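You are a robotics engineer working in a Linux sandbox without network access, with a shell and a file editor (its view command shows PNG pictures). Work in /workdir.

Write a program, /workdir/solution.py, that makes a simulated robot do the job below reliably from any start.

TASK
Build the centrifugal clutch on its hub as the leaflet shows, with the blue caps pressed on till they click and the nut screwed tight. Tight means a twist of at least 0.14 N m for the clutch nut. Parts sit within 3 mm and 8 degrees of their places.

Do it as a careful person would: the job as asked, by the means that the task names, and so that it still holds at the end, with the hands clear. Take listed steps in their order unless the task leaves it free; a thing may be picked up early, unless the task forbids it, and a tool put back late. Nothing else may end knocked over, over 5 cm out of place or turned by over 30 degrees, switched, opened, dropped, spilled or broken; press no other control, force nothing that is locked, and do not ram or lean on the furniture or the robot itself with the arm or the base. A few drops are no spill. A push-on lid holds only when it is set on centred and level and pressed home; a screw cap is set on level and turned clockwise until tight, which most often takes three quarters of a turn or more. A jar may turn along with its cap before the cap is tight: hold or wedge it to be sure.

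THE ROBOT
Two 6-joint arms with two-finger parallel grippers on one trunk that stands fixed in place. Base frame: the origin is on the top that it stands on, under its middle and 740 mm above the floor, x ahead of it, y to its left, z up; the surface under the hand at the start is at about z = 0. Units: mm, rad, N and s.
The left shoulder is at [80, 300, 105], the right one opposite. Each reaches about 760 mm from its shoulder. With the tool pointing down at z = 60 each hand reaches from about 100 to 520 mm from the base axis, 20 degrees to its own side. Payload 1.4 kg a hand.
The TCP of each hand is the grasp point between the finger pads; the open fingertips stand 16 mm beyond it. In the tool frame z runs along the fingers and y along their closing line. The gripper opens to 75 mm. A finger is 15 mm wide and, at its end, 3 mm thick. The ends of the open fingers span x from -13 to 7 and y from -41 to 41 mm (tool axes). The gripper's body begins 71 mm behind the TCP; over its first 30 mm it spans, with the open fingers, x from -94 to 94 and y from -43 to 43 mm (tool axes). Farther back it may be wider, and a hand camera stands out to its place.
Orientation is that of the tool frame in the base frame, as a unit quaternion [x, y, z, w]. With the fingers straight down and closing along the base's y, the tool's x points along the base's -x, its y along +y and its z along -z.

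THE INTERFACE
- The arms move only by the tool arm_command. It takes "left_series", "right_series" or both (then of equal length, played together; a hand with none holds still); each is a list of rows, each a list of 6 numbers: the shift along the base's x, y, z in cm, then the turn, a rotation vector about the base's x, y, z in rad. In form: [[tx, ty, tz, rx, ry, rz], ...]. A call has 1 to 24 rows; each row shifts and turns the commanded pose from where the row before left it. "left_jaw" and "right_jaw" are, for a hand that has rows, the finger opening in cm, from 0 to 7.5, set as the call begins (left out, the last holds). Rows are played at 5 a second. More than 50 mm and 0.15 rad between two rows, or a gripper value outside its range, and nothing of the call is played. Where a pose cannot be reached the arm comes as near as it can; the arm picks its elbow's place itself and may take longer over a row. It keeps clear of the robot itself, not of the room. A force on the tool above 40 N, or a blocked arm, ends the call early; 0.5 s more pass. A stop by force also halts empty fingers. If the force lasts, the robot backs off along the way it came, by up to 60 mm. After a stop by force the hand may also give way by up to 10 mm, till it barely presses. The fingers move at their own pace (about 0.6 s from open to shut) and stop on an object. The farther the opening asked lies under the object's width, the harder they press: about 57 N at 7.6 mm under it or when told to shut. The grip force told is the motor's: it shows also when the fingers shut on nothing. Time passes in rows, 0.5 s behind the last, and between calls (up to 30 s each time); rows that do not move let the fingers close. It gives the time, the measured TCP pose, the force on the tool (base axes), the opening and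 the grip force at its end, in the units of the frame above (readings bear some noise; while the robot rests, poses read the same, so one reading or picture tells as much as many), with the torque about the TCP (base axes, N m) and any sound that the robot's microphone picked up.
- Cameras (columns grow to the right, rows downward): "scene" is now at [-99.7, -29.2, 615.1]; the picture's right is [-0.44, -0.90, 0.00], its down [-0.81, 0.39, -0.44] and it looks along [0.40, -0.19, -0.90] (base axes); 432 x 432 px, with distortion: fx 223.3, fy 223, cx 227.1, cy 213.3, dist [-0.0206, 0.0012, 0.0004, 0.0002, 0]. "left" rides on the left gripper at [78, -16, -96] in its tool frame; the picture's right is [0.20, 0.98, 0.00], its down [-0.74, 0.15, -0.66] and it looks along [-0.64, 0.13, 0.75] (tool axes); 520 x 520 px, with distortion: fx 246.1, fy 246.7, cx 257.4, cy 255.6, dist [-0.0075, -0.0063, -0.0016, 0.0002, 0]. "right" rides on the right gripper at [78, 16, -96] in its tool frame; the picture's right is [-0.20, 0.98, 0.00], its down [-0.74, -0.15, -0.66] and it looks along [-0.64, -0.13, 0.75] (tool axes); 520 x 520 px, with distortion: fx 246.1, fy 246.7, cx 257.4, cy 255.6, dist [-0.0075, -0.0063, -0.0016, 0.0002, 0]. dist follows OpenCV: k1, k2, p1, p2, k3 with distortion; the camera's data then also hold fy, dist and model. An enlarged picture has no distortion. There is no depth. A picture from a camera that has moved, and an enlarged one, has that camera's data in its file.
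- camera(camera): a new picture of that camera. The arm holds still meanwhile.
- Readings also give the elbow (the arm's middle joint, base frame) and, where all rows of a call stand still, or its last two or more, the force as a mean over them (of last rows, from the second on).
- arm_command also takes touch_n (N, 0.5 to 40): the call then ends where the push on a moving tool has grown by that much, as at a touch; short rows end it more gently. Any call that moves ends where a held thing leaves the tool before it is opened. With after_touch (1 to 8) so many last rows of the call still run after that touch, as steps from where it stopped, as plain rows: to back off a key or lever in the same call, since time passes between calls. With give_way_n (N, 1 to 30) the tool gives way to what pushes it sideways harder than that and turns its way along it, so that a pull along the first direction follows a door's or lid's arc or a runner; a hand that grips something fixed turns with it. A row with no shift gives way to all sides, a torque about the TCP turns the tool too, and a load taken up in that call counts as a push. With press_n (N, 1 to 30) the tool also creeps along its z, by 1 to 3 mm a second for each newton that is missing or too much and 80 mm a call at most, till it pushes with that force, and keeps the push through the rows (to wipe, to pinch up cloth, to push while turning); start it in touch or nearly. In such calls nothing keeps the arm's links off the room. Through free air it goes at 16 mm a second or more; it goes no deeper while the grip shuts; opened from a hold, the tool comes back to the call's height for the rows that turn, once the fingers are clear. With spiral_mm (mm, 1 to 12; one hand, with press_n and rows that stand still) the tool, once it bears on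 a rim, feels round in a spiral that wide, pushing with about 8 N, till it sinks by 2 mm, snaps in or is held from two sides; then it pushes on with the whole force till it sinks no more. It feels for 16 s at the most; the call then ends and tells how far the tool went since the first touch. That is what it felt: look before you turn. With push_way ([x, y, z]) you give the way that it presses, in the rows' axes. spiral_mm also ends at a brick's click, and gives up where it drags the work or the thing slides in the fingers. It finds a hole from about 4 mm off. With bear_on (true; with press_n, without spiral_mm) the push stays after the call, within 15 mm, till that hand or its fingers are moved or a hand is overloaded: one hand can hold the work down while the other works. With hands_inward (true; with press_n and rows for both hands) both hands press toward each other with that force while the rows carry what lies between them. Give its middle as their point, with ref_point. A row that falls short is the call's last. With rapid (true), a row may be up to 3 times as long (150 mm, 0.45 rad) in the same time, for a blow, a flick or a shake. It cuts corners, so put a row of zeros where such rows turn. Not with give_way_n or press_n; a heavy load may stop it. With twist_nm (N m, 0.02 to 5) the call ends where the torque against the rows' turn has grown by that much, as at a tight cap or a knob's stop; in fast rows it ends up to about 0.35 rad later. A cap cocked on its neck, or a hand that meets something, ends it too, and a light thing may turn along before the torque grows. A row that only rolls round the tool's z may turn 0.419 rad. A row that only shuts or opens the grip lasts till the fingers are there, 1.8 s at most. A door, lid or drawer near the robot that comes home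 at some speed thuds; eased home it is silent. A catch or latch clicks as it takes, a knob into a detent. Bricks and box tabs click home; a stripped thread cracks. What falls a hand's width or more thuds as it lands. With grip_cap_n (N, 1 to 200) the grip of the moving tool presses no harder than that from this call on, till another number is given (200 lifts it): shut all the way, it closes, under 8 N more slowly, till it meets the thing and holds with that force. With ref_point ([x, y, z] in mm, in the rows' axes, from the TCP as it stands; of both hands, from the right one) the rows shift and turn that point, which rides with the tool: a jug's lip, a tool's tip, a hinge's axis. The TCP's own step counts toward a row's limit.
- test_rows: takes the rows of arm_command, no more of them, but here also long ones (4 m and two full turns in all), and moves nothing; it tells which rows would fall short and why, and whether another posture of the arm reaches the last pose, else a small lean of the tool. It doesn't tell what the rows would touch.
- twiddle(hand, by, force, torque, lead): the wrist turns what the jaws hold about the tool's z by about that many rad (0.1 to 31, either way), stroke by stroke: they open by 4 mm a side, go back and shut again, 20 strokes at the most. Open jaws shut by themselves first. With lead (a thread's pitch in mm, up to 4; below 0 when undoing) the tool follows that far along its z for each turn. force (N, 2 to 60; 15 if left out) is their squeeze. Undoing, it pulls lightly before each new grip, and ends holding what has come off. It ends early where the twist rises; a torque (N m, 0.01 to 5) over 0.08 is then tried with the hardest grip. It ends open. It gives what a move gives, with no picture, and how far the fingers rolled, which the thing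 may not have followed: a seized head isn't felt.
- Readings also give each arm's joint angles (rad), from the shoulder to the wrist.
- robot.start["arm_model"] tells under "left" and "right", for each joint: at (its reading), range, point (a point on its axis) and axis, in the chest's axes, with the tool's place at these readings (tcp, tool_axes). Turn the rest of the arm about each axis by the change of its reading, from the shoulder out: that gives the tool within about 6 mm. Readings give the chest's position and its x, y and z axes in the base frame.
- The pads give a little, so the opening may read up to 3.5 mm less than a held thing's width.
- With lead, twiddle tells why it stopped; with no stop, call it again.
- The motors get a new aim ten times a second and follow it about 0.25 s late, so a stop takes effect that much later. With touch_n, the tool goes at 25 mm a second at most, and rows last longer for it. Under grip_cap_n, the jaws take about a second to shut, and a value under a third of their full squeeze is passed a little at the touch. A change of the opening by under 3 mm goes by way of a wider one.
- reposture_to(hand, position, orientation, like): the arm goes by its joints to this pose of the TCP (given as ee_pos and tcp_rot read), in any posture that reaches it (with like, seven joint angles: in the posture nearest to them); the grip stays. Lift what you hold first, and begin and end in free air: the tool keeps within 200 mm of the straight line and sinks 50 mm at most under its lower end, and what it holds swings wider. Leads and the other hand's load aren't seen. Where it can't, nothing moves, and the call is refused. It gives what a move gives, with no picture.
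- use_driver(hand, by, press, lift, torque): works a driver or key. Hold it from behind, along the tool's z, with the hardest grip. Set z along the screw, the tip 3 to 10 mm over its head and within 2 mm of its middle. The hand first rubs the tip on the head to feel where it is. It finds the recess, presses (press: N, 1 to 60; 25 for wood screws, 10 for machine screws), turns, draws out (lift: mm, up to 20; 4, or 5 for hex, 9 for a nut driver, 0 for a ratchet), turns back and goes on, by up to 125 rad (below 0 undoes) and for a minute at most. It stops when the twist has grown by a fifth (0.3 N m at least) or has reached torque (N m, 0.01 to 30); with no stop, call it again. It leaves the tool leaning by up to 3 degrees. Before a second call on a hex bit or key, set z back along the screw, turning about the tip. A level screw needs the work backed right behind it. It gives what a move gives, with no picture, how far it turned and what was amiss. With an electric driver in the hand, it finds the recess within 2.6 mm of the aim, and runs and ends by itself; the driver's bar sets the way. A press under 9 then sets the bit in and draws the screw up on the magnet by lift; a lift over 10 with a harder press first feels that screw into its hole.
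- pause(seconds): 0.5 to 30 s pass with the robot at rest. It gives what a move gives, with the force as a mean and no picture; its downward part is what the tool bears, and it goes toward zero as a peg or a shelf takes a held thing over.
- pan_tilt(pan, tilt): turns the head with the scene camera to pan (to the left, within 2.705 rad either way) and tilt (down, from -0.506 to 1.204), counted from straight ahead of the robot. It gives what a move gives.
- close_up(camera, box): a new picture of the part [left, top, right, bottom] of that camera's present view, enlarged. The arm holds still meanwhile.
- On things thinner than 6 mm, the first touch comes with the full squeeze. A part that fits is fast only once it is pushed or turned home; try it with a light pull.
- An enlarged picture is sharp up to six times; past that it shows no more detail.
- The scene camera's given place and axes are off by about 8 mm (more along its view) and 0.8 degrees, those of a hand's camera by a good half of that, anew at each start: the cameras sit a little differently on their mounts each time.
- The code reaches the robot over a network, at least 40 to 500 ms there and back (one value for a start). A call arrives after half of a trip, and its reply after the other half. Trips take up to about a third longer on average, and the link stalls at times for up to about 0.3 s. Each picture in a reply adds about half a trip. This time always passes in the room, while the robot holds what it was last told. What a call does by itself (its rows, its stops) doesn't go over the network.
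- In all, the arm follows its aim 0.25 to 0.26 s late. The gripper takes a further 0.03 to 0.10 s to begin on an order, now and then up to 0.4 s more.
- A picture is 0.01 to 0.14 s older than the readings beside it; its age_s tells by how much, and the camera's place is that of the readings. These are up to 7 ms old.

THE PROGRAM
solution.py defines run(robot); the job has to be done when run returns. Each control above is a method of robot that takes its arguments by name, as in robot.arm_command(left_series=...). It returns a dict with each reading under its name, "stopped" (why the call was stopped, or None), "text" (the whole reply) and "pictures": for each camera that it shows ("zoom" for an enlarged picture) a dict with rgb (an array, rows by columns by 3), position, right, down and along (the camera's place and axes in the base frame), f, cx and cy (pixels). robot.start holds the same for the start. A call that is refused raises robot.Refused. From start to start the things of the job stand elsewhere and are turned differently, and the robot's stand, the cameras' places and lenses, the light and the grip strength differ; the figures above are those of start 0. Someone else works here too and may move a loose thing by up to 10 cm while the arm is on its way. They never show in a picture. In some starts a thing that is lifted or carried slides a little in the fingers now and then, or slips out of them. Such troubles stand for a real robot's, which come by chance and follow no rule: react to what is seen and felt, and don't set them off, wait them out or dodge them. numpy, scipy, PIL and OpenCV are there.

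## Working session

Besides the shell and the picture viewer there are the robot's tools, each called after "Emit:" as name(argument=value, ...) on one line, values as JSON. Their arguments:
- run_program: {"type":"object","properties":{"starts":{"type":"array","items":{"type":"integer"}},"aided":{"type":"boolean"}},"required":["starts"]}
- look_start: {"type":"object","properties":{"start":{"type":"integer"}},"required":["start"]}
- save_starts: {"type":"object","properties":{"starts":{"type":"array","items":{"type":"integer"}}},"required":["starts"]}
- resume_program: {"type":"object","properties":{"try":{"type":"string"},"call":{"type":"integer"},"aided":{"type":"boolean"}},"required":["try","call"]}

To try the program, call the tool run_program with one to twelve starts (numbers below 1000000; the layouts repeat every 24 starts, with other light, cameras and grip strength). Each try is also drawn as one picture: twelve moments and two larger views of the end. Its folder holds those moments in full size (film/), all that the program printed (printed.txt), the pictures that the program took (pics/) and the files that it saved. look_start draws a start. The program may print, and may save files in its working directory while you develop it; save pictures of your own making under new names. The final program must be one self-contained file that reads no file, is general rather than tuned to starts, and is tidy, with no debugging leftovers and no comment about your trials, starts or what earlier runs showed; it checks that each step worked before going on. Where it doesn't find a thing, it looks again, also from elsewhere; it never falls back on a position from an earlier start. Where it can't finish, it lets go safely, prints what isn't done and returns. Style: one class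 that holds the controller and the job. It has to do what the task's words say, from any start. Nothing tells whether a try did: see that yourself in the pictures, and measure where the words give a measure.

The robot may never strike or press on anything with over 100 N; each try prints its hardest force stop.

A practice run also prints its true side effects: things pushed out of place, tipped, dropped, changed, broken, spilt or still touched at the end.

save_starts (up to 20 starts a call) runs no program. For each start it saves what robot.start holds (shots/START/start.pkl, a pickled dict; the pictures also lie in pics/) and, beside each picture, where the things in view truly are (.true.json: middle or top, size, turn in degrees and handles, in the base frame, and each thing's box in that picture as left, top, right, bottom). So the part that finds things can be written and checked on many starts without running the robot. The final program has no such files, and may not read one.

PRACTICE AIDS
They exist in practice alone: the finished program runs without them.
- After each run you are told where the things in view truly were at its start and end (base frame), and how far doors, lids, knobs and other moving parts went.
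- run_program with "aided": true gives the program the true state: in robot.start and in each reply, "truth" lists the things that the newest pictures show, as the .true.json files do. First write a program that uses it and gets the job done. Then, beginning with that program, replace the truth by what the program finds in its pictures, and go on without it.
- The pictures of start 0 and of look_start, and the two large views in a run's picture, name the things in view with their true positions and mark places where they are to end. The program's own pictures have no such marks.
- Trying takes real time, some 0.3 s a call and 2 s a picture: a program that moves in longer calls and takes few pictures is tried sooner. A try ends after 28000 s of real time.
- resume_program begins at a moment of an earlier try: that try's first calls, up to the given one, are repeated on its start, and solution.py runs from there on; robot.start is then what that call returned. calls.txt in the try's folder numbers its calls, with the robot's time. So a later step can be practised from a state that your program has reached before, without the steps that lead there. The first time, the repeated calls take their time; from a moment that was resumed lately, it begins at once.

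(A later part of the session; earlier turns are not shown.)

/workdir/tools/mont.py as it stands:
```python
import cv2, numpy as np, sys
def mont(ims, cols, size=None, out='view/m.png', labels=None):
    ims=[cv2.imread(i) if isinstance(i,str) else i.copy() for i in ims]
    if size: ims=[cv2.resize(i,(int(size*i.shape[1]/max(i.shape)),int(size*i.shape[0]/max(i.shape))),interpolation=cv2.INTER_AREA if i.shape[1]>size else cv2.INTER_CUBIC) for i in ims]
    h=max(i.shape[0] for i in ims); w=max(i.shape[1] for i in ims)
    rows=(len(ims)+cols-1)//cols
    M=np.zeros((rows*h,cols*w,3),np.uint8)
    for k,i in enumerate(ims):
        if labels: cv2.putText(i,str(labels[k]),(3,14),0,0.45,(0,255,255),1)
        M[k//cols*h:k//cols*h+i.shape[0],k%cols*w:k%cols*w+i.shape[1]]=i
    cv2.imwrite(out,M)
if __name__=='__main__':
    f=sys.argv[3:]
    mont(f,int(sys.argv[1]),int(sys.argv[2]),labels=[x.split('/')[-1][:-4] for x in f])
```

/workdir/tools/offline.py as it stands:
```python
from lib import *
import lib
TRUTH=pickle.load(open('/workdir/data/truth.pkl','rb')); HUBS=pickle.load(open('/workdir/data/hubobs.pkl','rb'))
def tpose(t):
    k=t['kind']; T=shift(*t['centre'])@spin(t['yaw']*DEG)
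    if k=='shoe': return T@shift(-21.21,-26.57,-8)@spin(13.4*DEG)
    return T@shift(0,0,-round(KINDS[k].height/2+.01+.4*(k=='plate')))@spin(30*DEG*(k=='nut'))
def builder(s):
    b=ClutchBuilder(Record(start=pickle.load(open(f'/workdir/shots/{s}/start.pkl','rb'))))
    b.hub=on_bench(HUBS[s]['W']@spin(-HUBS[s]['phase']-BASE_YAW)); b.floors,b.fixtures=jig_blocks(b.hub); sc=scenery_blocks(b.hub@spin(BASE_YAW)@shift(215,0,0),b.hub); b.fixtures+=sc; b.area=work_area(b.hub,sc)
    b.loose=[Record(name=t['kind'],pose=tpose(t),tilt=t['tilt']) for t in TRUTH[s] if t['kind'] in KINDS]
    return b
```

```bash
cd /workdir && cat tools/harness.py tools/assemble.py tools/cock.py tools/ed.py tools/pp.sh; ls runs | tail -14; ls runs/066_start329 | head
```

```text
"""dev harness: tracing, checkpoints, resume"""
import lib,os,time,traceback
from lib import *
S=Record(calls=0,n=0,log=None,t0=time.time(),truth={},spent={},limit=1400,troubles=0)
class Spy:
    def __init__(s,r): s.r=r; s.start=r.start; s.Refused=r.Refused
    def __getattr__(s,k):
        def f(**kw):
            S.calls+=1
            if S.calls>S.limit: raise KeyboardInterrupt('call limit')
            t=time.time(); r=getattr(s.r,k)(**kw); S.last=r; S.spent[k]=S.spent.get(k,0)+time.time()-t
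            if r.get('pictures'): S.truth=r.get('truth')
            if k=='arm_command':
                with open('log.pkl','ab') as fh: pickle.dump((S.calls,kw,{a:b for a,b in r.items() if a not in('pictures','truth')}),fh)
            extra=[l for l in r['text'].split('\n') if not l.startswith(('stops so far','clock','left_','right_','left joints allow','right joints allow','chest','head')) and 'times; it has' not in l and l.strip() not in ('','taken')]
            if extra: note('TEXT',k,' | '.join(extra)[:400])
            return r
        return f
def fmt(x):
    if isinstance(x,(np.ndarray,list)):
        x=np.array(x,float)
        if x.shape==(6,): x=x/UNITS[6:12]
        return '['+' '.join('%.1f'%v for v in x.ravel())+']'
    return '%.2f'%x if isinstance(x,(float,np.floating)) else str(x)
def note(*a):
    if a[0] is None:
        if not hasattr(a[1],'rgb'): a[1].dbg=(a[2].score,a[2].shown,a[3],a[4]); return
        view,p,f=a[1:]; f=sorted([q for q in f if norm(middle(q)-middle(p))<10],key=lambda q:-q.merit); im=view.rgb[...,::-1].copy()
        pickle.dump((Record(**{**view.__dict__,'smooth':None}),p),open('cl%d.pkl'%S.calls,'wb'))
        for q in f[:1]:
            for u in visible_edges(view,KINDS[p.name].form,inv(view.pose)@q.pose)[1]: cv2.circle(im,tuple(np.round(u*8).astype(int)),8,(0,255,0),-1,cv2.LINE_AA,3)
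        cv2.imwrite('t%04d.jpg'%S.calls,im)
        other=[q for q in f if angle_between(q.pose[:3,2],f[0].pose[:3,2])>1]
        return note('close',p.name,p.merit,tipping(p.pose),'->',*([f[0].merit,tipping(f[0].pose),*f[0].dbg] if f else []),*(['other',other[0].merit] if other else []))
    if S.log is None: S.log=open('trace.txt','w')
    print(S.calls,*map(fmt,a),file=S.log,flush=True)
    S.troubles=0 if a[0]=='CK' else S.troubles+(a[0]=='TROUBLE')
    if a[0]=='TROUBLE' and S.troubles>=5: raise KeyboardInterrupt('troubles')
def trace(view,tag,form,found,guess,others=()):
    if found: note(tag,found.score,found.shown,step_of(inv(guess)@found.pose))
    else: note(tag,'nothing')
    im=view.rgb[...,::-1].copy(); cv2.drawContours(im,cv2.findContours(view.masked,cv2.RETR_LIST,cv2.CHAIN_APPROX_SIMPLE)[0],-1,(255,0,255))
    for u in visible_edges(view,form,found.pose if found else guess,others)[1]: cv2.circle(im,tuple(np.round(u*8).astype(int)),8,(0,255,0),-1,cv2.LINE_AA,3)
    cv2.putText(im,'%s %.2f'%(tag,found.score if found else 0),(3,510),0,.6,(0,255,255),2); cv2.imwrite('t%04d.jpg'%S.calls,im,[1,85])
    name=[k for k,v in KINDS.items() if v.form is form]
    with open('views.pkl','ab') as f: pickle.dump(dict(call=S.calls,tag=tag,name=name[0] if name else 'hub',jpg=cv2.imencode('.jpg',view.rgb,[1,96,cv2.IMWRITE_JPEG_SAMPLING_FACTOR,cv2.IMWRITE_JPEG_SAMPLING_FACTOR_444])[1],lens=view.lens,mask=cv2.imencode('.png',view.masked)[1],guess=guess,found=found),f)
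def checkpoint(b):
    pickle.dump({k:v for k,v in b.__dict__.items() if k not in('robot','reading')} | {'arms':[Record(**{**a.__dict__,'view':Record(**{**a.view.__dict__,'smooth':None,'rgb':[0]*520,'masked':None})}) for a in b.arms]},open('ck%d.pkl'%S.calls,'wb'))
    note('CK','t=%.0f'%(time.time()-S.t0),'clock',b.reading.get('clock'))
    pickle.dump({k:v for k,v in b.reading.items() if k not in('pictures','truth')},open('rd%d.pkl'%S.calls,'wb'))
def show(view,found,likeliest):
    im=draw(view,[(KINDS[p.name].form,inv(view.pose)@p.pose) for p in likeliest][:0])
    for p in found:
        u=project(view,apply(inv(view.pose),middle(p))).astype(int); ok=any(p is q for q in likeliest)
        cv2.putText(im,'%s %.2f'%(p.name,p.merit),(int(u[0])+12,int(u[1])-10),0,.7,(0,255,0) if ok else (0,0,255),2); cv2.circle(im,(int(u[0]),int(u[1])),3,(255,255,0),-1)
    cv2.imwrite('t%04d.jpg'%S.calls,im,[1,80])
    pickle.dump(Record(**{**view.__dict__,'smooth':None,'masked':None,'rgb':cv2.imencode('.jpg',view.rgb,[1,96,cv2.IMWRITE_JPEG_SAMPLING_FACTOR,cv2.IMWRITE_JPEG_SAMPLING_FACTOR_444])[1]}),open('sv%d.pkl'%S.calls,'wb'))
    note('SURVEY',len(likeliest),' '.join('%s%s %.2f%s%s'%('' if any(p is q for q in likeliest) else '~',p.name,p.merit,'' if upright(p) else 'T','h'*p.by_hand) for p in found if p.by_hand or (p.merit<.66 and any(p is q for q in likeliest)) or (p.merit>.5 and not any(p is q for q in likeliest)) or (not upright(p) and any(p is q for q in likeliest))))
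lib.note,lib.trace,lib.checkpoint,lib.show=note,trace,checkpoint,show
def make(robot,resume=None):
    if not resume: return ClutchBuilder(Spy(robot))
    run,call=resume; b=ClutchBuilder.__new__(ClutchBuilder); b.__dict__=pickle.load(open(f'/workdir/runs/{run}/ck{call}.pkl','rb'))
    b.reading=pickle.load(open(f'/workdir/runs/{run}/rd{call}.pkl','rb')); b.robot=Spy(robot); S.calls=call; return b
def full(robot,resume=None):
    b=make(robot,resume)
    def f():
        if resume: ClutchBuilder.find_fingers=ClutchBuilder.find_hub=lambda *a: True
        b.run()
        v=b.enlarge('scene',b.whole_view('scene'),project(b.whole_view('scene'),apply(inv(b.head)@b.hub,[[0,0,60]]))); cv2.imwrite('end.jpg',v.rgb[...,::-1])
    go(f)
def go(f):
    try: f()
    except BaseException: note(traceback.format_exc()[-700:] if sys.exc_info()[0] is not KeyboardInterrupt else 'ABORT')
    note('END t=%.0f'%(time.time()-S.t0),time.strftime('%H:%M:%S'),str({k:int(v) for k,v in S.spent.items()}))
def tru(word): return [(t['centre'],t['yaw'],t['tilt']) for t in (S.last.get('truth') or []) if word in t['name']]
"""python3 tools/assemble.py [dev|resume run call]  -> writes solution.py (final by default)"""
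import sys,re,glob
if len(sys.argv)>1:
    arg='' if sys.argv[1]=='dev' else ',(%r,%s)'%(sys.argv[2],sys.argv[3])
    open('/workdir/solution.py','w').write("import sys; sys.path.insert(0,'/workdir/tools')\nfrom harness import *\ndef run(robot): full(robot%s)\n"%arg); sys.exit()
s=''.join(open(f).read() for f in sorted(glob.glob('/workdir/src/[a-z]_*.py')))
s=''.join(l for l in s.splitlines(True) if not re.match(r'\s+(note|trace|show|checkpoint)\(',l))
compile(s,'solution.py','exec'); open('/workdir/solution.py','w').write(s); print(len(s.splitlines()),'lines; longest',max(map(len,s.splitlines())))
import sys,json; sys.path.insert(0,'/workdir/tools')
from hv import *
def pic(run,n):
    j=json.load(open(f'runs/{run}/pics/{n:03d}_zoom.json')); j['rgb']=cv2.imread(f'runs/{run}/pics/{n:03d}_zoom.png')[...,::-1].copy(); return make_view(j)
if __name__=='__main__':
  hub=shift(310,-130,0)@spin(44*DEG); plate=shift(0,0,55.1)
  for a,c in ((528,529),(533,534)):
    v=pic('066_start334',a); g=inv(v.pose)@hub; F=join(HUB,lifted(KINDS['plate'].form,55.1))
    h=locate(v,F,[shift(*unit(g[:3,3])*d)@g@spin(t*DEG) for d in range(-15,16,5) for t in (-6,-3,0,3,6)],40,1.5,[9,9,9,.05,.05,.05],keep=8)
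    h=fit(v,F,h.pose,[9,9,9,.05,.05,.05],4); w=pic('066_start334',c)
    s=min((h.pose@S for S in STEPS['cap'].seats),key=lambda T:norm(project(w,T[:3,3])-260)); oth=[(SPINDLE,h.pose),(KINDS['plate'].form,h.pose@plate)]
    print(a,'hub %.2f'%h.score)
    for lean in (.03,.1,.2):
      for up in (0,2):
        L=2*np.diag(np.square([2.5,2.5,2.5,lean,lean,1e-3]))+np.diag([1,1,1,1e-4,1e-4,1e-4]); g=s@shift(0,0,up)
        f=locate(w,CAP,[shift(*unit(g[:3,3])*d)@g for d in (-5,0,5)],10.5,.4,L,oth,keep=4)
        print(lean,up,'%.2f %.2f'%(f.score,f.shown),step_of(inv(s)@f.pose)/UNITS[6:12])
def edit(f,*pairs):
    s=open(f).read()
    for a,b in zip(pairs[::2],pairs[1::2]):
        if isinstance(a,tuple):
            assert s.count(a[0])==1,(s.count(a[0]),a[0]); i=s.index(a[0]); j=s.index(a[1],i+1) if a[1] else len(s); s=s[:i]+b+s[j:]
        else:
            assert s.count(a)==1,(s.count(a),a); s=s.replace(a,b)
    open(f,'w').write(s)
#!/bin/bash
# pp.sh run first last cols size [pattern]: montage of the program's own pictures
cd /workdir; python3 tools/mont.py $4 $5 $(ls runs/$1/pics | grep png | grep -E "${6:-.}" | sort -n | awk -F_ -v a=$2 -v b=$3 -v d=runs/$1/pics/ '$1+0>=a && $1+0<=b {print d $0}')
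064_start295
065_start295
066_start324
066_start325
066_start326
066_start327
066_start328
066_start329
066_start330
066_start331
066_start332
066_start333
066_start334
066_start335
calls.txt
film
film.png
pics
printed.txt
solution.py
```

```bash
cd /workdir && sed -n 95,380p src/a_geom.py
```

```text
# ---------------------------------------------------------------- shapes
# A shape has sharp edges (point, tangent), samples of its round walls for
# their outline (x, y, radius, z, slope), and upright solids that hide things.

def shape(edges=(), walls=(), solids=(), hulls=()):
    return Record(edges=np.reshape(edges, (-1, 6)), walls=np.reshape(walls, (-1, 5)),
                  solids=list(solids), hulls=list(hulls))


def join(*shapes):
    return shape(np.vstack([s.edges for s in shapes]), np.vstack([s.walls for s in shapes]),
                 sum((s.solids for s in shapes), []), sum((s.hulls for s in shapes), []))


def lifted(form, z):
    solids = [Record(**{**vars(solid), "z0": solid.z0 + z, "z1": solid.z1 + z}) for solid in form.solids]
    return shape(form.edges + [0, 0, z, 0, 0, 0], form.walls + [0, 0, 0, z, 0], solids)


def fractions(length, step):
    n = max(1, int(round(length / step)))
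    return (np.arange(n) + 0.5) / n


def line(a, b, step=1.5):
    a, b = np.asarray(a, float), np.asarray(b, float)
    t = fractions(norm(b - a), step)[:, None]
    return shape(np.c_[a + t * (b - a), np.tile(unit(b - a), (len(t), 1))])


def rim(radius, z, at=(0, 0)):
    a = 2 * np.pi * fractions(18 * np.sqrt(radius), 1)
    return shape(np.c_[at + polar(radius, a), np.full(len(a), z), polar(1, a + np.pi / 2), 0 * a])


def tube(radius, z0, z1, at=(0, 0), bore=0.0, top_radius=None, step=1.0):
    """A round wall without its rims."""
    top_radius = radius if top_radius is None else top_radius
    slope = (radius - top_radius) / (z1 - z0)
    walls = [(*at, radius + t * (top_radius - radius), z0 + t * (z1 - z0), slope)
             for t in fractions(z1 - z0, step)]
    solid = Record(at=np.array(at, float), radius=min(radius, top_radius), bore=bore,
                   z0=z0, z1=z1, inside=None)
    return shape(walls=walls, solids=[solid])


def prism(corners, z0, z1, step=1.5):
    """An upright prism over a polygon."""
    corners = np.asarray(corners, float)
    ahead = np.roll(corners, -1, 0) - corners
    sharp = (unit(ahead) * unit(np.roll(ahead, 1, 0))).sum(1) < 0.8
    lines = [line((*c, z), (*(c + d), z), step) for c, d in zip(corners, ahead) for z in (z0, z1)]
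    lines += [line((*c, z0), (*c, z1), step) for c in corners[sharp]]
    radius = norm(corners).max() + 1
    inside = np.zeros((int(8 * radius) + 1,) * 2, np.uint8)
    cv2.fillPoly(inside, [np.round(4 * (corners + radius)).astype(np.int32)], 1)
    solid = Record(at=np.zeros(2), radius=radius, bore=0.0, z0=z0, z1=z1,
                   inside=cv2.erode(inside, np.ones((3, 3), np.uint8)) > 0)
    return join(*lines, shape(solids=[solid]))


def outline(form, eye):
    """Points and tangents of all the edges and contours of a shape seen from eye."""
    found = [form.edges]
    if len(form.walls):
        at, (radius, z, slope) = form.walls[:, :2], form.walls[:, 2:].T
        cosine = (radius - slope * (eye[2] - z)) / np.maximum(norm(eye[:2] - at), 1e-6)
        seen = np.abs(cosine) < 0.95
        for side in (-1, 1):
            out = polar(1, heading((eye[:2] - at).T) + side * np.arccos(np.clip(cosine, -1, 1)))
            tangent = unit(np.c_[-slope[:, None] * out, np.ones(len(z))])
            found.append(np.c_[at + radius[:, None] * out, z, tangent][seen])
    for hull in form.hulls:
        rays = (hull - eye) @ swing(Z, unit(hull.mean(0) - eye))
        ring = hull[cv2.convexHull(np.float32(rays[:, :2] / rays[:, 2:] * 1000), returnPoints=False)[:, 0]]
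        found += [line(a, b, 0.8).edges for a, b in zip(ring, np.roll(ring, -1, 0))
                  if max(a[2], b[2]) > hull[:, 2].min() + 1]
    return np.vstack(found)


def hidden(form, points, eye, margin):
    """Which points have one of the shape's solids, grown by margin, between them and eye."""
    ray = eye - points
    rise = np.where(np.abs(ray[:, 2]) < 1e-6, 1e-6, ray[:, 2])
    run = np.maximum((ray[:, :2] ** 2).sum(1), 1e-9)
    result = np.zeros(len(points), bool)
    for solid in form.solids:
        ta, tb = (solid.z0 + 0.1 - points[:, 2]) / rise, (solid.z1 - 0.1 - points[:, 2]) / rise
        t0, t1 = np.maximum(np.minimum(ta, tb), 0), np.minimum(np.maximum(ta, tb), 1)
        start = points[:, :2] - solid.at
        nearest = np.clip(-(start * ray[:, :2]).sum(1) / run, t0, t1)
        hit = (t0 < t1) & (norm(start + nearest[:, None] * ray[:, :2]) < solid.radius + margin)
        if hit.any() and (solid.bore or solid.inside is not None):
            t = t0[hit, None] + (t1 - t0)[hit, None] * np.linspace(0, 1, 12)
            path = start[hit, None] + t[..., None] * ray[hit, None, :2]
            if solid.inside is None:
                hit[hit] = norm(path).max(1) > solid.bore - margin
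            else:
                cell = np.clip(np.round(4 * (path + solid.radius)), 0, len(solid.inside) - 1).astype(int)
                hit[hit] = solid.inside[cell[..., 1], cell[..., 0]].any(1)
        result |= hit
    for hull in form.hulls if margin > 0 else ():
        faces = ConvexHull(hull).equations
        outside, rate = points @ faces[:, :3].T + faces[:, 3] - margin, ray @ faces[:, :3].T + 1e-9
        result |= np.where(rate < 0, -outside / rate, 0).max(1) < np.where(rate > 0, -outside / rate, 1).min(1)
    return result


# ---------------------------------------------------------------- pictures

def make_view(picture):
    """A picture with its lens and the camera's pose as the robot reads it."""
    axes = np.array([picture["right"], picture["down"], picture["along"]]).T
    lens = np.array([[picture["f"], 0, picture["cx"]],
                     [0, picture.get("fy", picture["f"]), picture["cy"]], [0, 0, 1]])
    return Record(rgb=picture["rgb"], smooth=cv2.GaussianBlur(np.float32(picture["rgb"]), (0, 0), 0.8),
                  lens=lens, f=picture["f"], dist=np.array(picture.get("dist", np.zeros(5)), float),
                  pose=pose(Rotation.from_matrix(axes).as_matrix(), picture["position"]),
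                  masked=np.zeros(picture["rgb"].shape[:2], np.uint8))


def crop(view, pixel, half):
    left, top = np.maximum(np.round(pixel - half), 0).astype(int)
    box = np.s_[top:top + int(2 * half), left:left + int(2 * half)]
    return Record(rgb=view.rgb[box], smooth=view.smooth[box], masked=view.masked[box], f=view.f, dist=view.dist,
                  lens=view.lens - [[0, 0, left], [0, 0, top], [0, 0, 0]], pose=view.pose)


def project(view, points):
    """The pixels of points given in the camera's frame."""
    points = np.asarray(points, float)
    xy = np.clip(points[..., :2] / np.maximum(points[..., 2:], 1), -1.7, 1.7)
    if view.dist.any():
        k1, k2, p1, p2, k3 = view.dist
        x, y, r2 = xy[..., 0], xy[..., 1], (xy ** 2).sum(-1)
        gain = 1 + r2 * (k1 + r2 * (k2 + r2 * k3))
        xy = np.stack([x * gain + 2 * p1 * x * y + p2 * (r2 + 2 * x * x),
                       y * gain + 2 * p2 * x * y + p1 * (r2 + 2 * y * y)], -1)
    return xy * np.diag(view.lens)[:2] + view.lens[:2, 2]


def on_plane(view, pixels, z):
    """Where the rays through these pixels meet the level plane at height z."""
    xy = cv2.undistortPoints(np.array(pixels, float).reshape(-1, 1, 2), view.lens, view.dist)[:, 0]
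    rays = np.c_[xy, np.ones(len(xy))] @ view.pose[:3, :3].T
    return view.pose[:3, 3] + rays * (z - view.pose[2, 3]) / np.minimum(rays[:, 2:], -1e-3)


def sample(image, pixels):
    pixels = np.float32(pixels)
    return cv2.remap(image, pixels[..., 0], pixels[..., 1], cv2.INTER_LINEAR,
                     borderMode=cv2.BORDER_REPLICATE)


def in_picture(view, pixels, border=3):
    size = np.array(view.masked.shape[::-1])
    cell = np.clip(np.round(pixels), 0, size - 1).astype(int)
    within = ((pixels > border) & (pixels < size - 1 - border)).all(-1)
    return within & (view.masked[cell[..., 1], cell[..., 0]] == 0)


def visible_edges(view, form, T, others=()):
    """Points, pixels and picture normals of the edges that a shape at T shows to the camera."""
    eye = inv(T)[:3, 3]
    edges = outline(form, eye)
    points = apply(T, edges[:, :3])
    pixels = project(view, points)
    along = project(view, points + edges[:, 3:] @ T[:3, :3].T * 0.1) - pixels
    keep = in_picture(view, pixels) & (points[:, 2] > 20)
    keep &= norm(along) > 0.02 * view.f / np.maximum(points[:, 2], 20)
    keep[keep] = ~hidden(form, edges[keep, :3], eye, -0.1)
    for other, where in others:
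        back = inv(where)
        keep[keep] = ~hidden(other, apply(back, points[keep]), back[:3, 3], 0.6)
    return edges[keep, :3], pixels[keep], unit(along[keep]) @ [[0, 1], [-1, 0]]


def edge_profiles(view, pixels, normals, reach):
    """The colour contrast across each edge point, for offsets from -reach to reach."""
    offsets = np.arange(-reach - 1, reach + 2)
    across = pixels[:, None] + offsets[:, None] * normals[:, None]
    side = (normals @ [[0, 1.3], [-1.3, 0]])[:, None]
    colour = sum(sample(view.smooth, across + k * side) for k in (-1, 0, 1)) / 3
    level = colour[:, 1:-1].mean(-1)
    return norm(colour[:, 2:] - colour[:, :-2]) / np.sqrt((level + 25) / 125) / 2


def nearest_edges(view, pixels, normals, reach):
    """For each point the offset of the likeliest picture edge, and how much it counts."""
    span = int(np.ceil(reach)) + 1
    contrast = edge_profiles(view, pixels, normals, span)
    before, here, after = contrast[:, :-2], contrast[:, 1:-1], contrast[:, 2:]
    offsets = np.arange(1 - span, span)
    strength = np.where((here >= before) & (here > after), np.clip(here - 1.3, 0, None), 0)
    strength = strength / (strength + 2.5)
    best = (strength * np.exp(-(offsets / (0.8 * reach)) ** 2)).argmax(1)
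    a, b, c, weight = (v[np.arange(len(best)), best] for v in (before, here, after, strength))
    return offsets[best] + np.clip((c - a) / np.maximum(2 * (2 * b - a - c), 1e-6), -0.5, 0.5), weight


def fit(view, form, T, spread, reach, others=(), prior=None):
    """Fit a shape's pose T (camera frame) to the picture's edges.

    spread holds the six standard deviations of the pose about prior in the shape's own axes,
    and reach is how many pixels the first guess may be off. Of the shape's edges, shown is the share
    that nothing else hides, and the score is the share of those that the picture confirms.
    """
    prior = T if prior is None else prior
    stiffness = np.diag(1 / np.square(spread)) if np.ndim(spread) == 1 else np.linalg.inv(spread)
    reaches = [max(2.5, reach * 0.62 ** k) for k in range(3 + int(np.log(max(reach / 2.5, 1)) / 0.48))]
    for reach in reaches:
        points, pixels, normals = visible_edges(view, form, T, others)
        if len(points) < 12:
            return Record(pose=prior, score=0.0, shown=0.0, info=np.zeros((6, 6)))
        offset, weight = nearest_edges(view, pixels, normals, reach)
        seen = apply(T, points)
        pull = np.c_[normals, -(normals * seen[:, :2]).sum(1) / seen[:, 2]] * view.f / seen[:, 2:]
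        pull = pull @ T[:3, :3]
        J = np.c_[pull, np.cross(points, pull)]
        drift, step = step_of(inv(prior) @ T), np.zeros(6)
        for scale in (0.6, 0.4, 0.3):
            w = weight / (1 + ((offset - J @ step) / (scale * reach)) ** 2) ** 2 / (0.6 * reach) ** 2
            info = J.T @ (J * w[:, None])
            step = np.linalg.solve(info + stiffness, J.T @ (w * offset) - stiffness @ drift)
        T = T @ nudge(step)
    eye = inv(T)[:3, 3]
    crowded = np.exp(-cdist(pixels, pixels, "sqeuclidean") * (T[2, 3] / view.f / 1.7) ** 2).sum(1)
    score = np.average(np.minimum(1.5 * weight, 1) * np.exp(-((offset - J @ step) / 1.3) ** 2), weights=1 / crowded)
    shown = len(points) / max(np.sum(~hidden(form, outline(form, eye)[:, :3], eye, -0.1)), 1)
    return Record(pose=T, score=score, shown=shown, info=info)


def edge_field(image):
    """Per pixel the edge direction as a doubled-angle vector, long where the edge is clear."""
    image = cv2.GaussianBlur(np.float32(image), (0, 0), 0.7)
    gx, gy = (cv2.Sobel(image, -1, dx, 1 - dx, scale=1 / 8) for dx in (1, 0))
    xx, yy, xy = (gx * gx).sum(-1), (gy * gy).sum(-1), (gx * gy).sum(-1)
    floor = 0.4 * (image.mean(-1) + 25)
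    return np.dstack([xx - yy, 2 * xy]) / (xx + yy + floor)[..., None]


def match_edges(field, pixels, normals, centre):
    """For each place of the field, how well edges drawn round centre match when moved there."""
    half = int(np.abs(pixels - centre).max()) + 2
    cells = np.round(pixels - centre).astype(int) + half
    kernel = np.zeros((2 * half + 1, 2 * half + 1, 2), np.float32)
    np.add.at(kernel, (cells[:, 1], cells[:, 0]), polar(1 / len(cells), 2 * heading(normals.T)))
    return sum(cv2.filter2D(field[..., k], -1, kernel[..., k], borderType=cv2.BORDER_CONSTANT)
               for k in (0, 1))


def search(view, form, guesses, radius, grain, others=(), keep=3):
    """The best poses among the guesses (camera frame), each slid sideways by up to radius."""
    scale = min(1.0, guesses[0][2, 3] / view.f / grain)
    field = edge_field(cv2.resize(view.rgb, None, fx=scale, fy=scale, interpolation=cv2.INTER_AREA))
    field[cv2.resize(view.masked, field.shape[1::-1], interpolation=cv2.INTER_NEAREST) > 0] = 0
    grid = np.dstack(np.meshgrid(np.arange(field.shape[1]), np.arange(field.shape[0])))
    unmasked = Record(**{**vars(view), "masked": np.zeros_like(view.masked)})
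    found = []
    for T in guesses:
        points, pixels, normals = visible_edges(unmasked, form, T, others)
        if len(points) < 12:
            continue
        pixels = (pixels + 0.5) * scale - 0.5
        centre, cell = np.round(pixels.mean(0)), apply(T, points.mean(0))[2] / view.f / scale
        away = norm(grid - centre) * cell / radius
        score = np.where(away < 1, match_edges(field, pixels, normals, centre) * (1 - 0.15 * away ** 2), -1)
        for _ in range(keep):
            row, column = np.unravel_index(score.argmax(), score.shape)
            found.append((score[row, column], shift(*(grid[row, column] - centre) * cell, 0) @ T))
            score[max(row - 3, 0):row + 4, max(column - 3, 0):column + 4] = -1
    return [T for _, T in sorted(found, key=lambda item: -item[0])[:keep]]


def locate(view, form, guesses, radius, grain, spread, others=(), keep=3):
    """The best fit, beginning at the middle guess or wherever a search round the guesses leads."""
    starts = [guesses[len(guesses) // 2], *search(view, form, guesses, radius, grain, others, keep)]
    reach = max(3.0, 2.2 * grain * view.f / starts[0][2, 3])
    found = best(fit(view, form, T, spread, reach, others) for T in starts)
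    return best([found, fit(view, form, found.pose, spread, 3 * reach, others)]) if radius > 10 else found


def best(fits):
    return max(fits, key=lambda found: found.score)
```

```bash
cd /workdir && ls -t tools | head -40 | tr '\n' ' '; echo; cat tools/hv.py; cat tools/fake.py; cat tools/plantest.py | head -40; cat tools/lib.py | head -30
```

```text
cock.py pp.sh wr.py lean.py crops.py rel2.py rel.py t7.py plantest2.py t276e.py t276d.py t276b.py t276c.py t276.py ends.py tb.sh __pycache__ at.py hv.py harness.py stat.py_ plantest.py fake.py offline.py jigtest.py lg.py sh.sh cl.py vw.py t1.py sol_aided0.py selfc2.py selfc.py scale.py mos.py mont.py mkposes.py lib.py kincal3.py kincal2.py 
import sys,time,glob,os; sys.path.insert(0,'/workdir/tools')
from fake import *
import lib
def loadsv(f):
    m=pickle.load(open(f,'rb')); m.rgb=cv2.imdecode(m.rgb,1); m.smooth=cv2.GaussianBlur(np.float32(m.rgb),(0,0),.8); m.masked=cv2.dilate(cv2.erode(np.uint8(m.rgb.max(-1)<3),np.ones((21,21))),np.ones((29,29))); return m
def views(d):
    f=open(d+'/views.pkl','rb')
    while True:
        try: v=pickle.load(f)
        except EOFError: return
        yield v
def mk(v):
    rgb=cv2.imdecode(v['jpg'],1); return Record(rgb=rgb,smooth=cv2.GaussianBlur(np.float32(rgb),(0,0),.8),lens=v['lens'],f=v['lens'][0,0],dist=np.zeros(5),masked=cv2.imdecode(v['mask'],0),pose=np.eye(4))
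if __name__=='__main__':
  B2=join(BEARING,*[rim(11.4,z) for z in (4.2,21.9,26.2,43.9)])
  for d in sorted(glob.glob('runs/04[1-8]*')):
    if not os.path.exists(d+'/trace.txt'): continue
    for l in open(d+'/trace.txt'):
        if ' close bearing' in l:
            m,p=pickle.load(open(f'{d}/cl{l.split()[0]}.pkl','rb')); m.smooth=cv2.GaussianBlur(np.float32(m.rgb),(0,0),.8); ck=pickle.load(open(glob.glob(d+'/ck*')[0],'rb')); o=[]
            for F in (BEARING,B2):
                KINDS['bearing'].form=F
                f=sorted(match_part(m,p.name,project(m,apply(inv(m.pose),middle(p))),ck['floors'],[(JIG,ck['hub'])],np.median(m.rgb,(0,1))),key=lambda q:-q.merit)
                o.append('%.2f t%d'%(f[0].merit,tipping(f[0].pose)) if f else '-')
            print(d[5:],l.strip()[:30],o)
  R=[]
  for d in sorted(glob.glob('runs/048*')):
    for v in views(d):
        if v['name']=='bearing' and v['found'].score>.4:
            m=mk(v); a,b=[fit(m,F,v['found'].pose,[2,2,2,.03,.03,.001],3) for F in (BEARING,B2)]
            R.append([a.score,b.score,*(step_of(inv(a.pose)@b.pose)/UNITS[6:12])])
  R=np.array(R); print(len(R),R.mean(0),R.std(0),R.min(0))
"""builder from a checkpoint with a perfect fake robot"""
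import sys,pickle; sys.path.insert(0,'/workdir/tools')
import lib
from lib import *
np.set_printoptions(precision=2,suppress=True,linewidth=170)
class Fake:
    Refused=KeyError
    def __init__(s,b): s.b=b; s.cmd={a.side:a.aim.copy() for a in b.arms}; s.way=[]
    def arm_command(s,**kw):
        r=dict(s.b.reading); r['stopped']=None; r['text']=''
        for side in s.cmd:
            A=s.cmd[side]
            for row in kw.get(side+'_series',[]):
                A=pose(rot(np.array(row[3:]))@A[:3,:3],A[:3,3]+10*np.array(row[:3])); s.way.append((side,A))
            s.cmd[side]=A; r[side+'_ee_pos']=A[:3,3]; r[side+'_tcp_rot']=Rotation.from_matrix(A[:3,:3]).as_quat()
        return r
    def test_rows(s,**kw): print('test_rows'); return {'text':''}
    def close_up(s,**kw): raise StopIteration
def fake(run,call):
    b=ClutchBuilder.__new__(ClutchBuilder); b.__dict__=pickle.load(open(f'/workdir/runs/{run}/ck{call}.pkl','rb'))
    b.reading=pickle.load(open(f'/workdir/runs/{run}/rd{call}.pkl','rb')); b.robot=Fake(b); return b
def showway(b):
    for side,A in b.robot.way:
        a=[x for x in b.arms if x.side==side][0]
        print(side[0],A[:3,3].round(0),joints_for(a.foot,A),joints_for(a.foot,true_tool(a,joints_for(a.foot,A),a.error)),'%.0f'%body_gap(a,joints_for(a.foot,A),b.opening(a)))
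from offline import *
import time,multiprocessing
cv2.setNumThreads(1)
lib.note=lambda *a:None
def job(s):
    t0=time.time(); b=builder(s%24)
    hub,off,parts,leaf=pickle.load(open('data/found%d.pkl'%s,'rb'))
    b.area=None; b.hub=hub; b.floors,b.fixtures=jig_blocks(hub); sc=scenery_blocks(leaf,hub); b.fixtures+=sc; b.area=work_area(hub,sc)
    tr=b.loose; b.loose=[]
    for t in tr:
        c=[p for p in parts if p.name==t.name and norm((middle(p)-middle(t)-off)[:2])<10]
        t.pose=shift(*off[:2],0)@t.pose
        b.loose.append(c[0] if c else t)
    o=['%d hub %d,%d stroke %d/%d:'%(s,*hub[:2,3],*[len(b.stroke(a)) for a in b.arms])]
    for name,step in STEPS.items():
        while b.free_seats(name):
            ps=[p for p in b.loose if p.name==name]
            d=b.plan_fitting(ps); plan=d if d.cost<4 else cheapest([d,b.plan_relay(ps,0),b.plan_relay(ps,90)])
            if plan.cost==np.inf:
                o.append('%s NONE'%name); plan=Record(part=ps[0],index=0,place=hub@step.seats[b.free_seats(name)[0]]); d=plan
            elif plan is not d:
                o.append('%s%s relay %s %.1f<%.1f'%(name,'%d>%d'%(tipping(plan.part.pose),tipping(plan.place)),plan.arm.side[0],plan.cost,d.cost)); b.relays+=upright(plan.part); plan.part.pose=plan.place; continue
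            else: o.append(plan.arm.side[0] if d.cost<4 else '%s %s %.1f'%(name,plan.arm.side[0],d.cost))
            b.relays=0; b.loose=[p for p in b.loose if p is not plan.part]; b.fitted.append(Record(name=name,pose=plan.place,seat=b.free_seats(name)[plan.index]))
    print(' '.join(o),'%.0fs'%(time.time()-t0),flush=True)
if __name__=='__main__': multiprocessing.Pool(2).map(job,[int(a) for a in sys.argv[1:]] or [s for s in range(24) if s!=4],1)
import sys,pickle,glob; sys.path[:0]=['/workdir/tools']
for _f in sorted(glob.glob('/workdir/src/[a-z]_*.py')): exec(compile(open(_f).read(),_f,'exec'))
def note(*a):
    if a[0] is None: a[1].found,a[1].ring,a[1].tint,a[1].colour,a[1].bench=a[2:]
from mont import mont
np.set_printoptions(precision=2,suppress=True,linewidth=200)
def load(f):
    d=pickle.load(open(f,'rb'))
    for p in d['log']: p['rgb']=cv2.imdecode(p['rgb'],1)
    return d
def draw(view,items,k=1):
    im=cv2.resize(view.rgb[...,::-1].copy(),None,fx=k,fy=k,interpolation=cv2.INTER_CUBIC)
    for i,(form,T) in enumerate(items):
        for u in visible_edges(view,form,T,items[:i]+items[i+1:])[1]:
            cv2.circle(im,tuple(np.round(((u+.5)*k-.5)*8).astype(int)),7,[(0,255,0),(255,0,255),(255,255,0)][i%3],-1,cv2.LINE_AA,3)
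    return im
def getmos(s):
    m=pickle.load(open(f'/workdir/data/mos{s}.pkl','rb')); m.smooth=cv2.GaussianBlur(np.float32(m.rgb),(0,0),.8); return m
```

```bash
cd /workdir && sed -n 283,296p runs/066_start329/calls.txt | cut -c1-150; cat runs/066_start329/printed.txt; sed -n 250,260p runs/066_start332/calls.txt | cut -c1-150; cat runs/066_start332/printed.txt; sed -n 515,536p runs/066_start334/calls.txt | cut -c1-150
```

```text
283 408.2 s arm_command
284 409.8 s arm_command
285 410.1 s close_up
286 412.9 s arm_command
287 413.9 s arm_command
288 414.9 s arm_command
289 416.4 s arm_command
290 418.2 s arm_command
291 422.8 s arm_command
292 423.1 s camera
293 423.5 s close_up
294 424.0 s close_up
295 424.4 s close_up
296 424.9 s close_up
Trying again: the right arm was stopped: stopped in row 9 (right hand): the held thing left the tool; the commanded pose is now the measured one.
The clutch is built.
250 409.2 s close_up
251 412.6 s arm_command
252 413.7 s arm_command
253 415.1 s arm_command
254 416.7 s arm_command
255 418.6 s arm_command
256 423.2 s arm_command
257 423.7 s camera
258 424.4 s close_up
259 425.1 s close_up
260 425.8 s close_up
Trying again: the left arm was stopped: stopped in row 10 (left hand): the held thing left the tool; the commanded pose is now the measured one.
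Trying again: no hand gets at a shoe.
Trying again: the fingers do not get round the shoe.
Trying again: the right arm was stopped: stopped in row 10 (right hand): the held thing left the tool; the commanded pose is now the measured one.
The clutch is built.
515 603.8 s close_up
516 603.9 s close_up
517 611.5 s arm_command
518 611.6 s camera
519 611.7 s close_up
520 611.8 s close_up
521 611.9 s close_up
522 612.0 s close_up
523 612.1 s close_up
524 616.1 s test_rows
525 618.9 s arm_command
526 618.9 s camera
527 619.0 s close_up
528 619.1 s close_up
529 619.3 s close_up
530 619.4 s close_up
531 626.8 s arm_command
532 626.9 s camera
533 627.0 s close_up
534 627.1 s close_up
535 627.2 s close_up
536 627.3 s close_up
```

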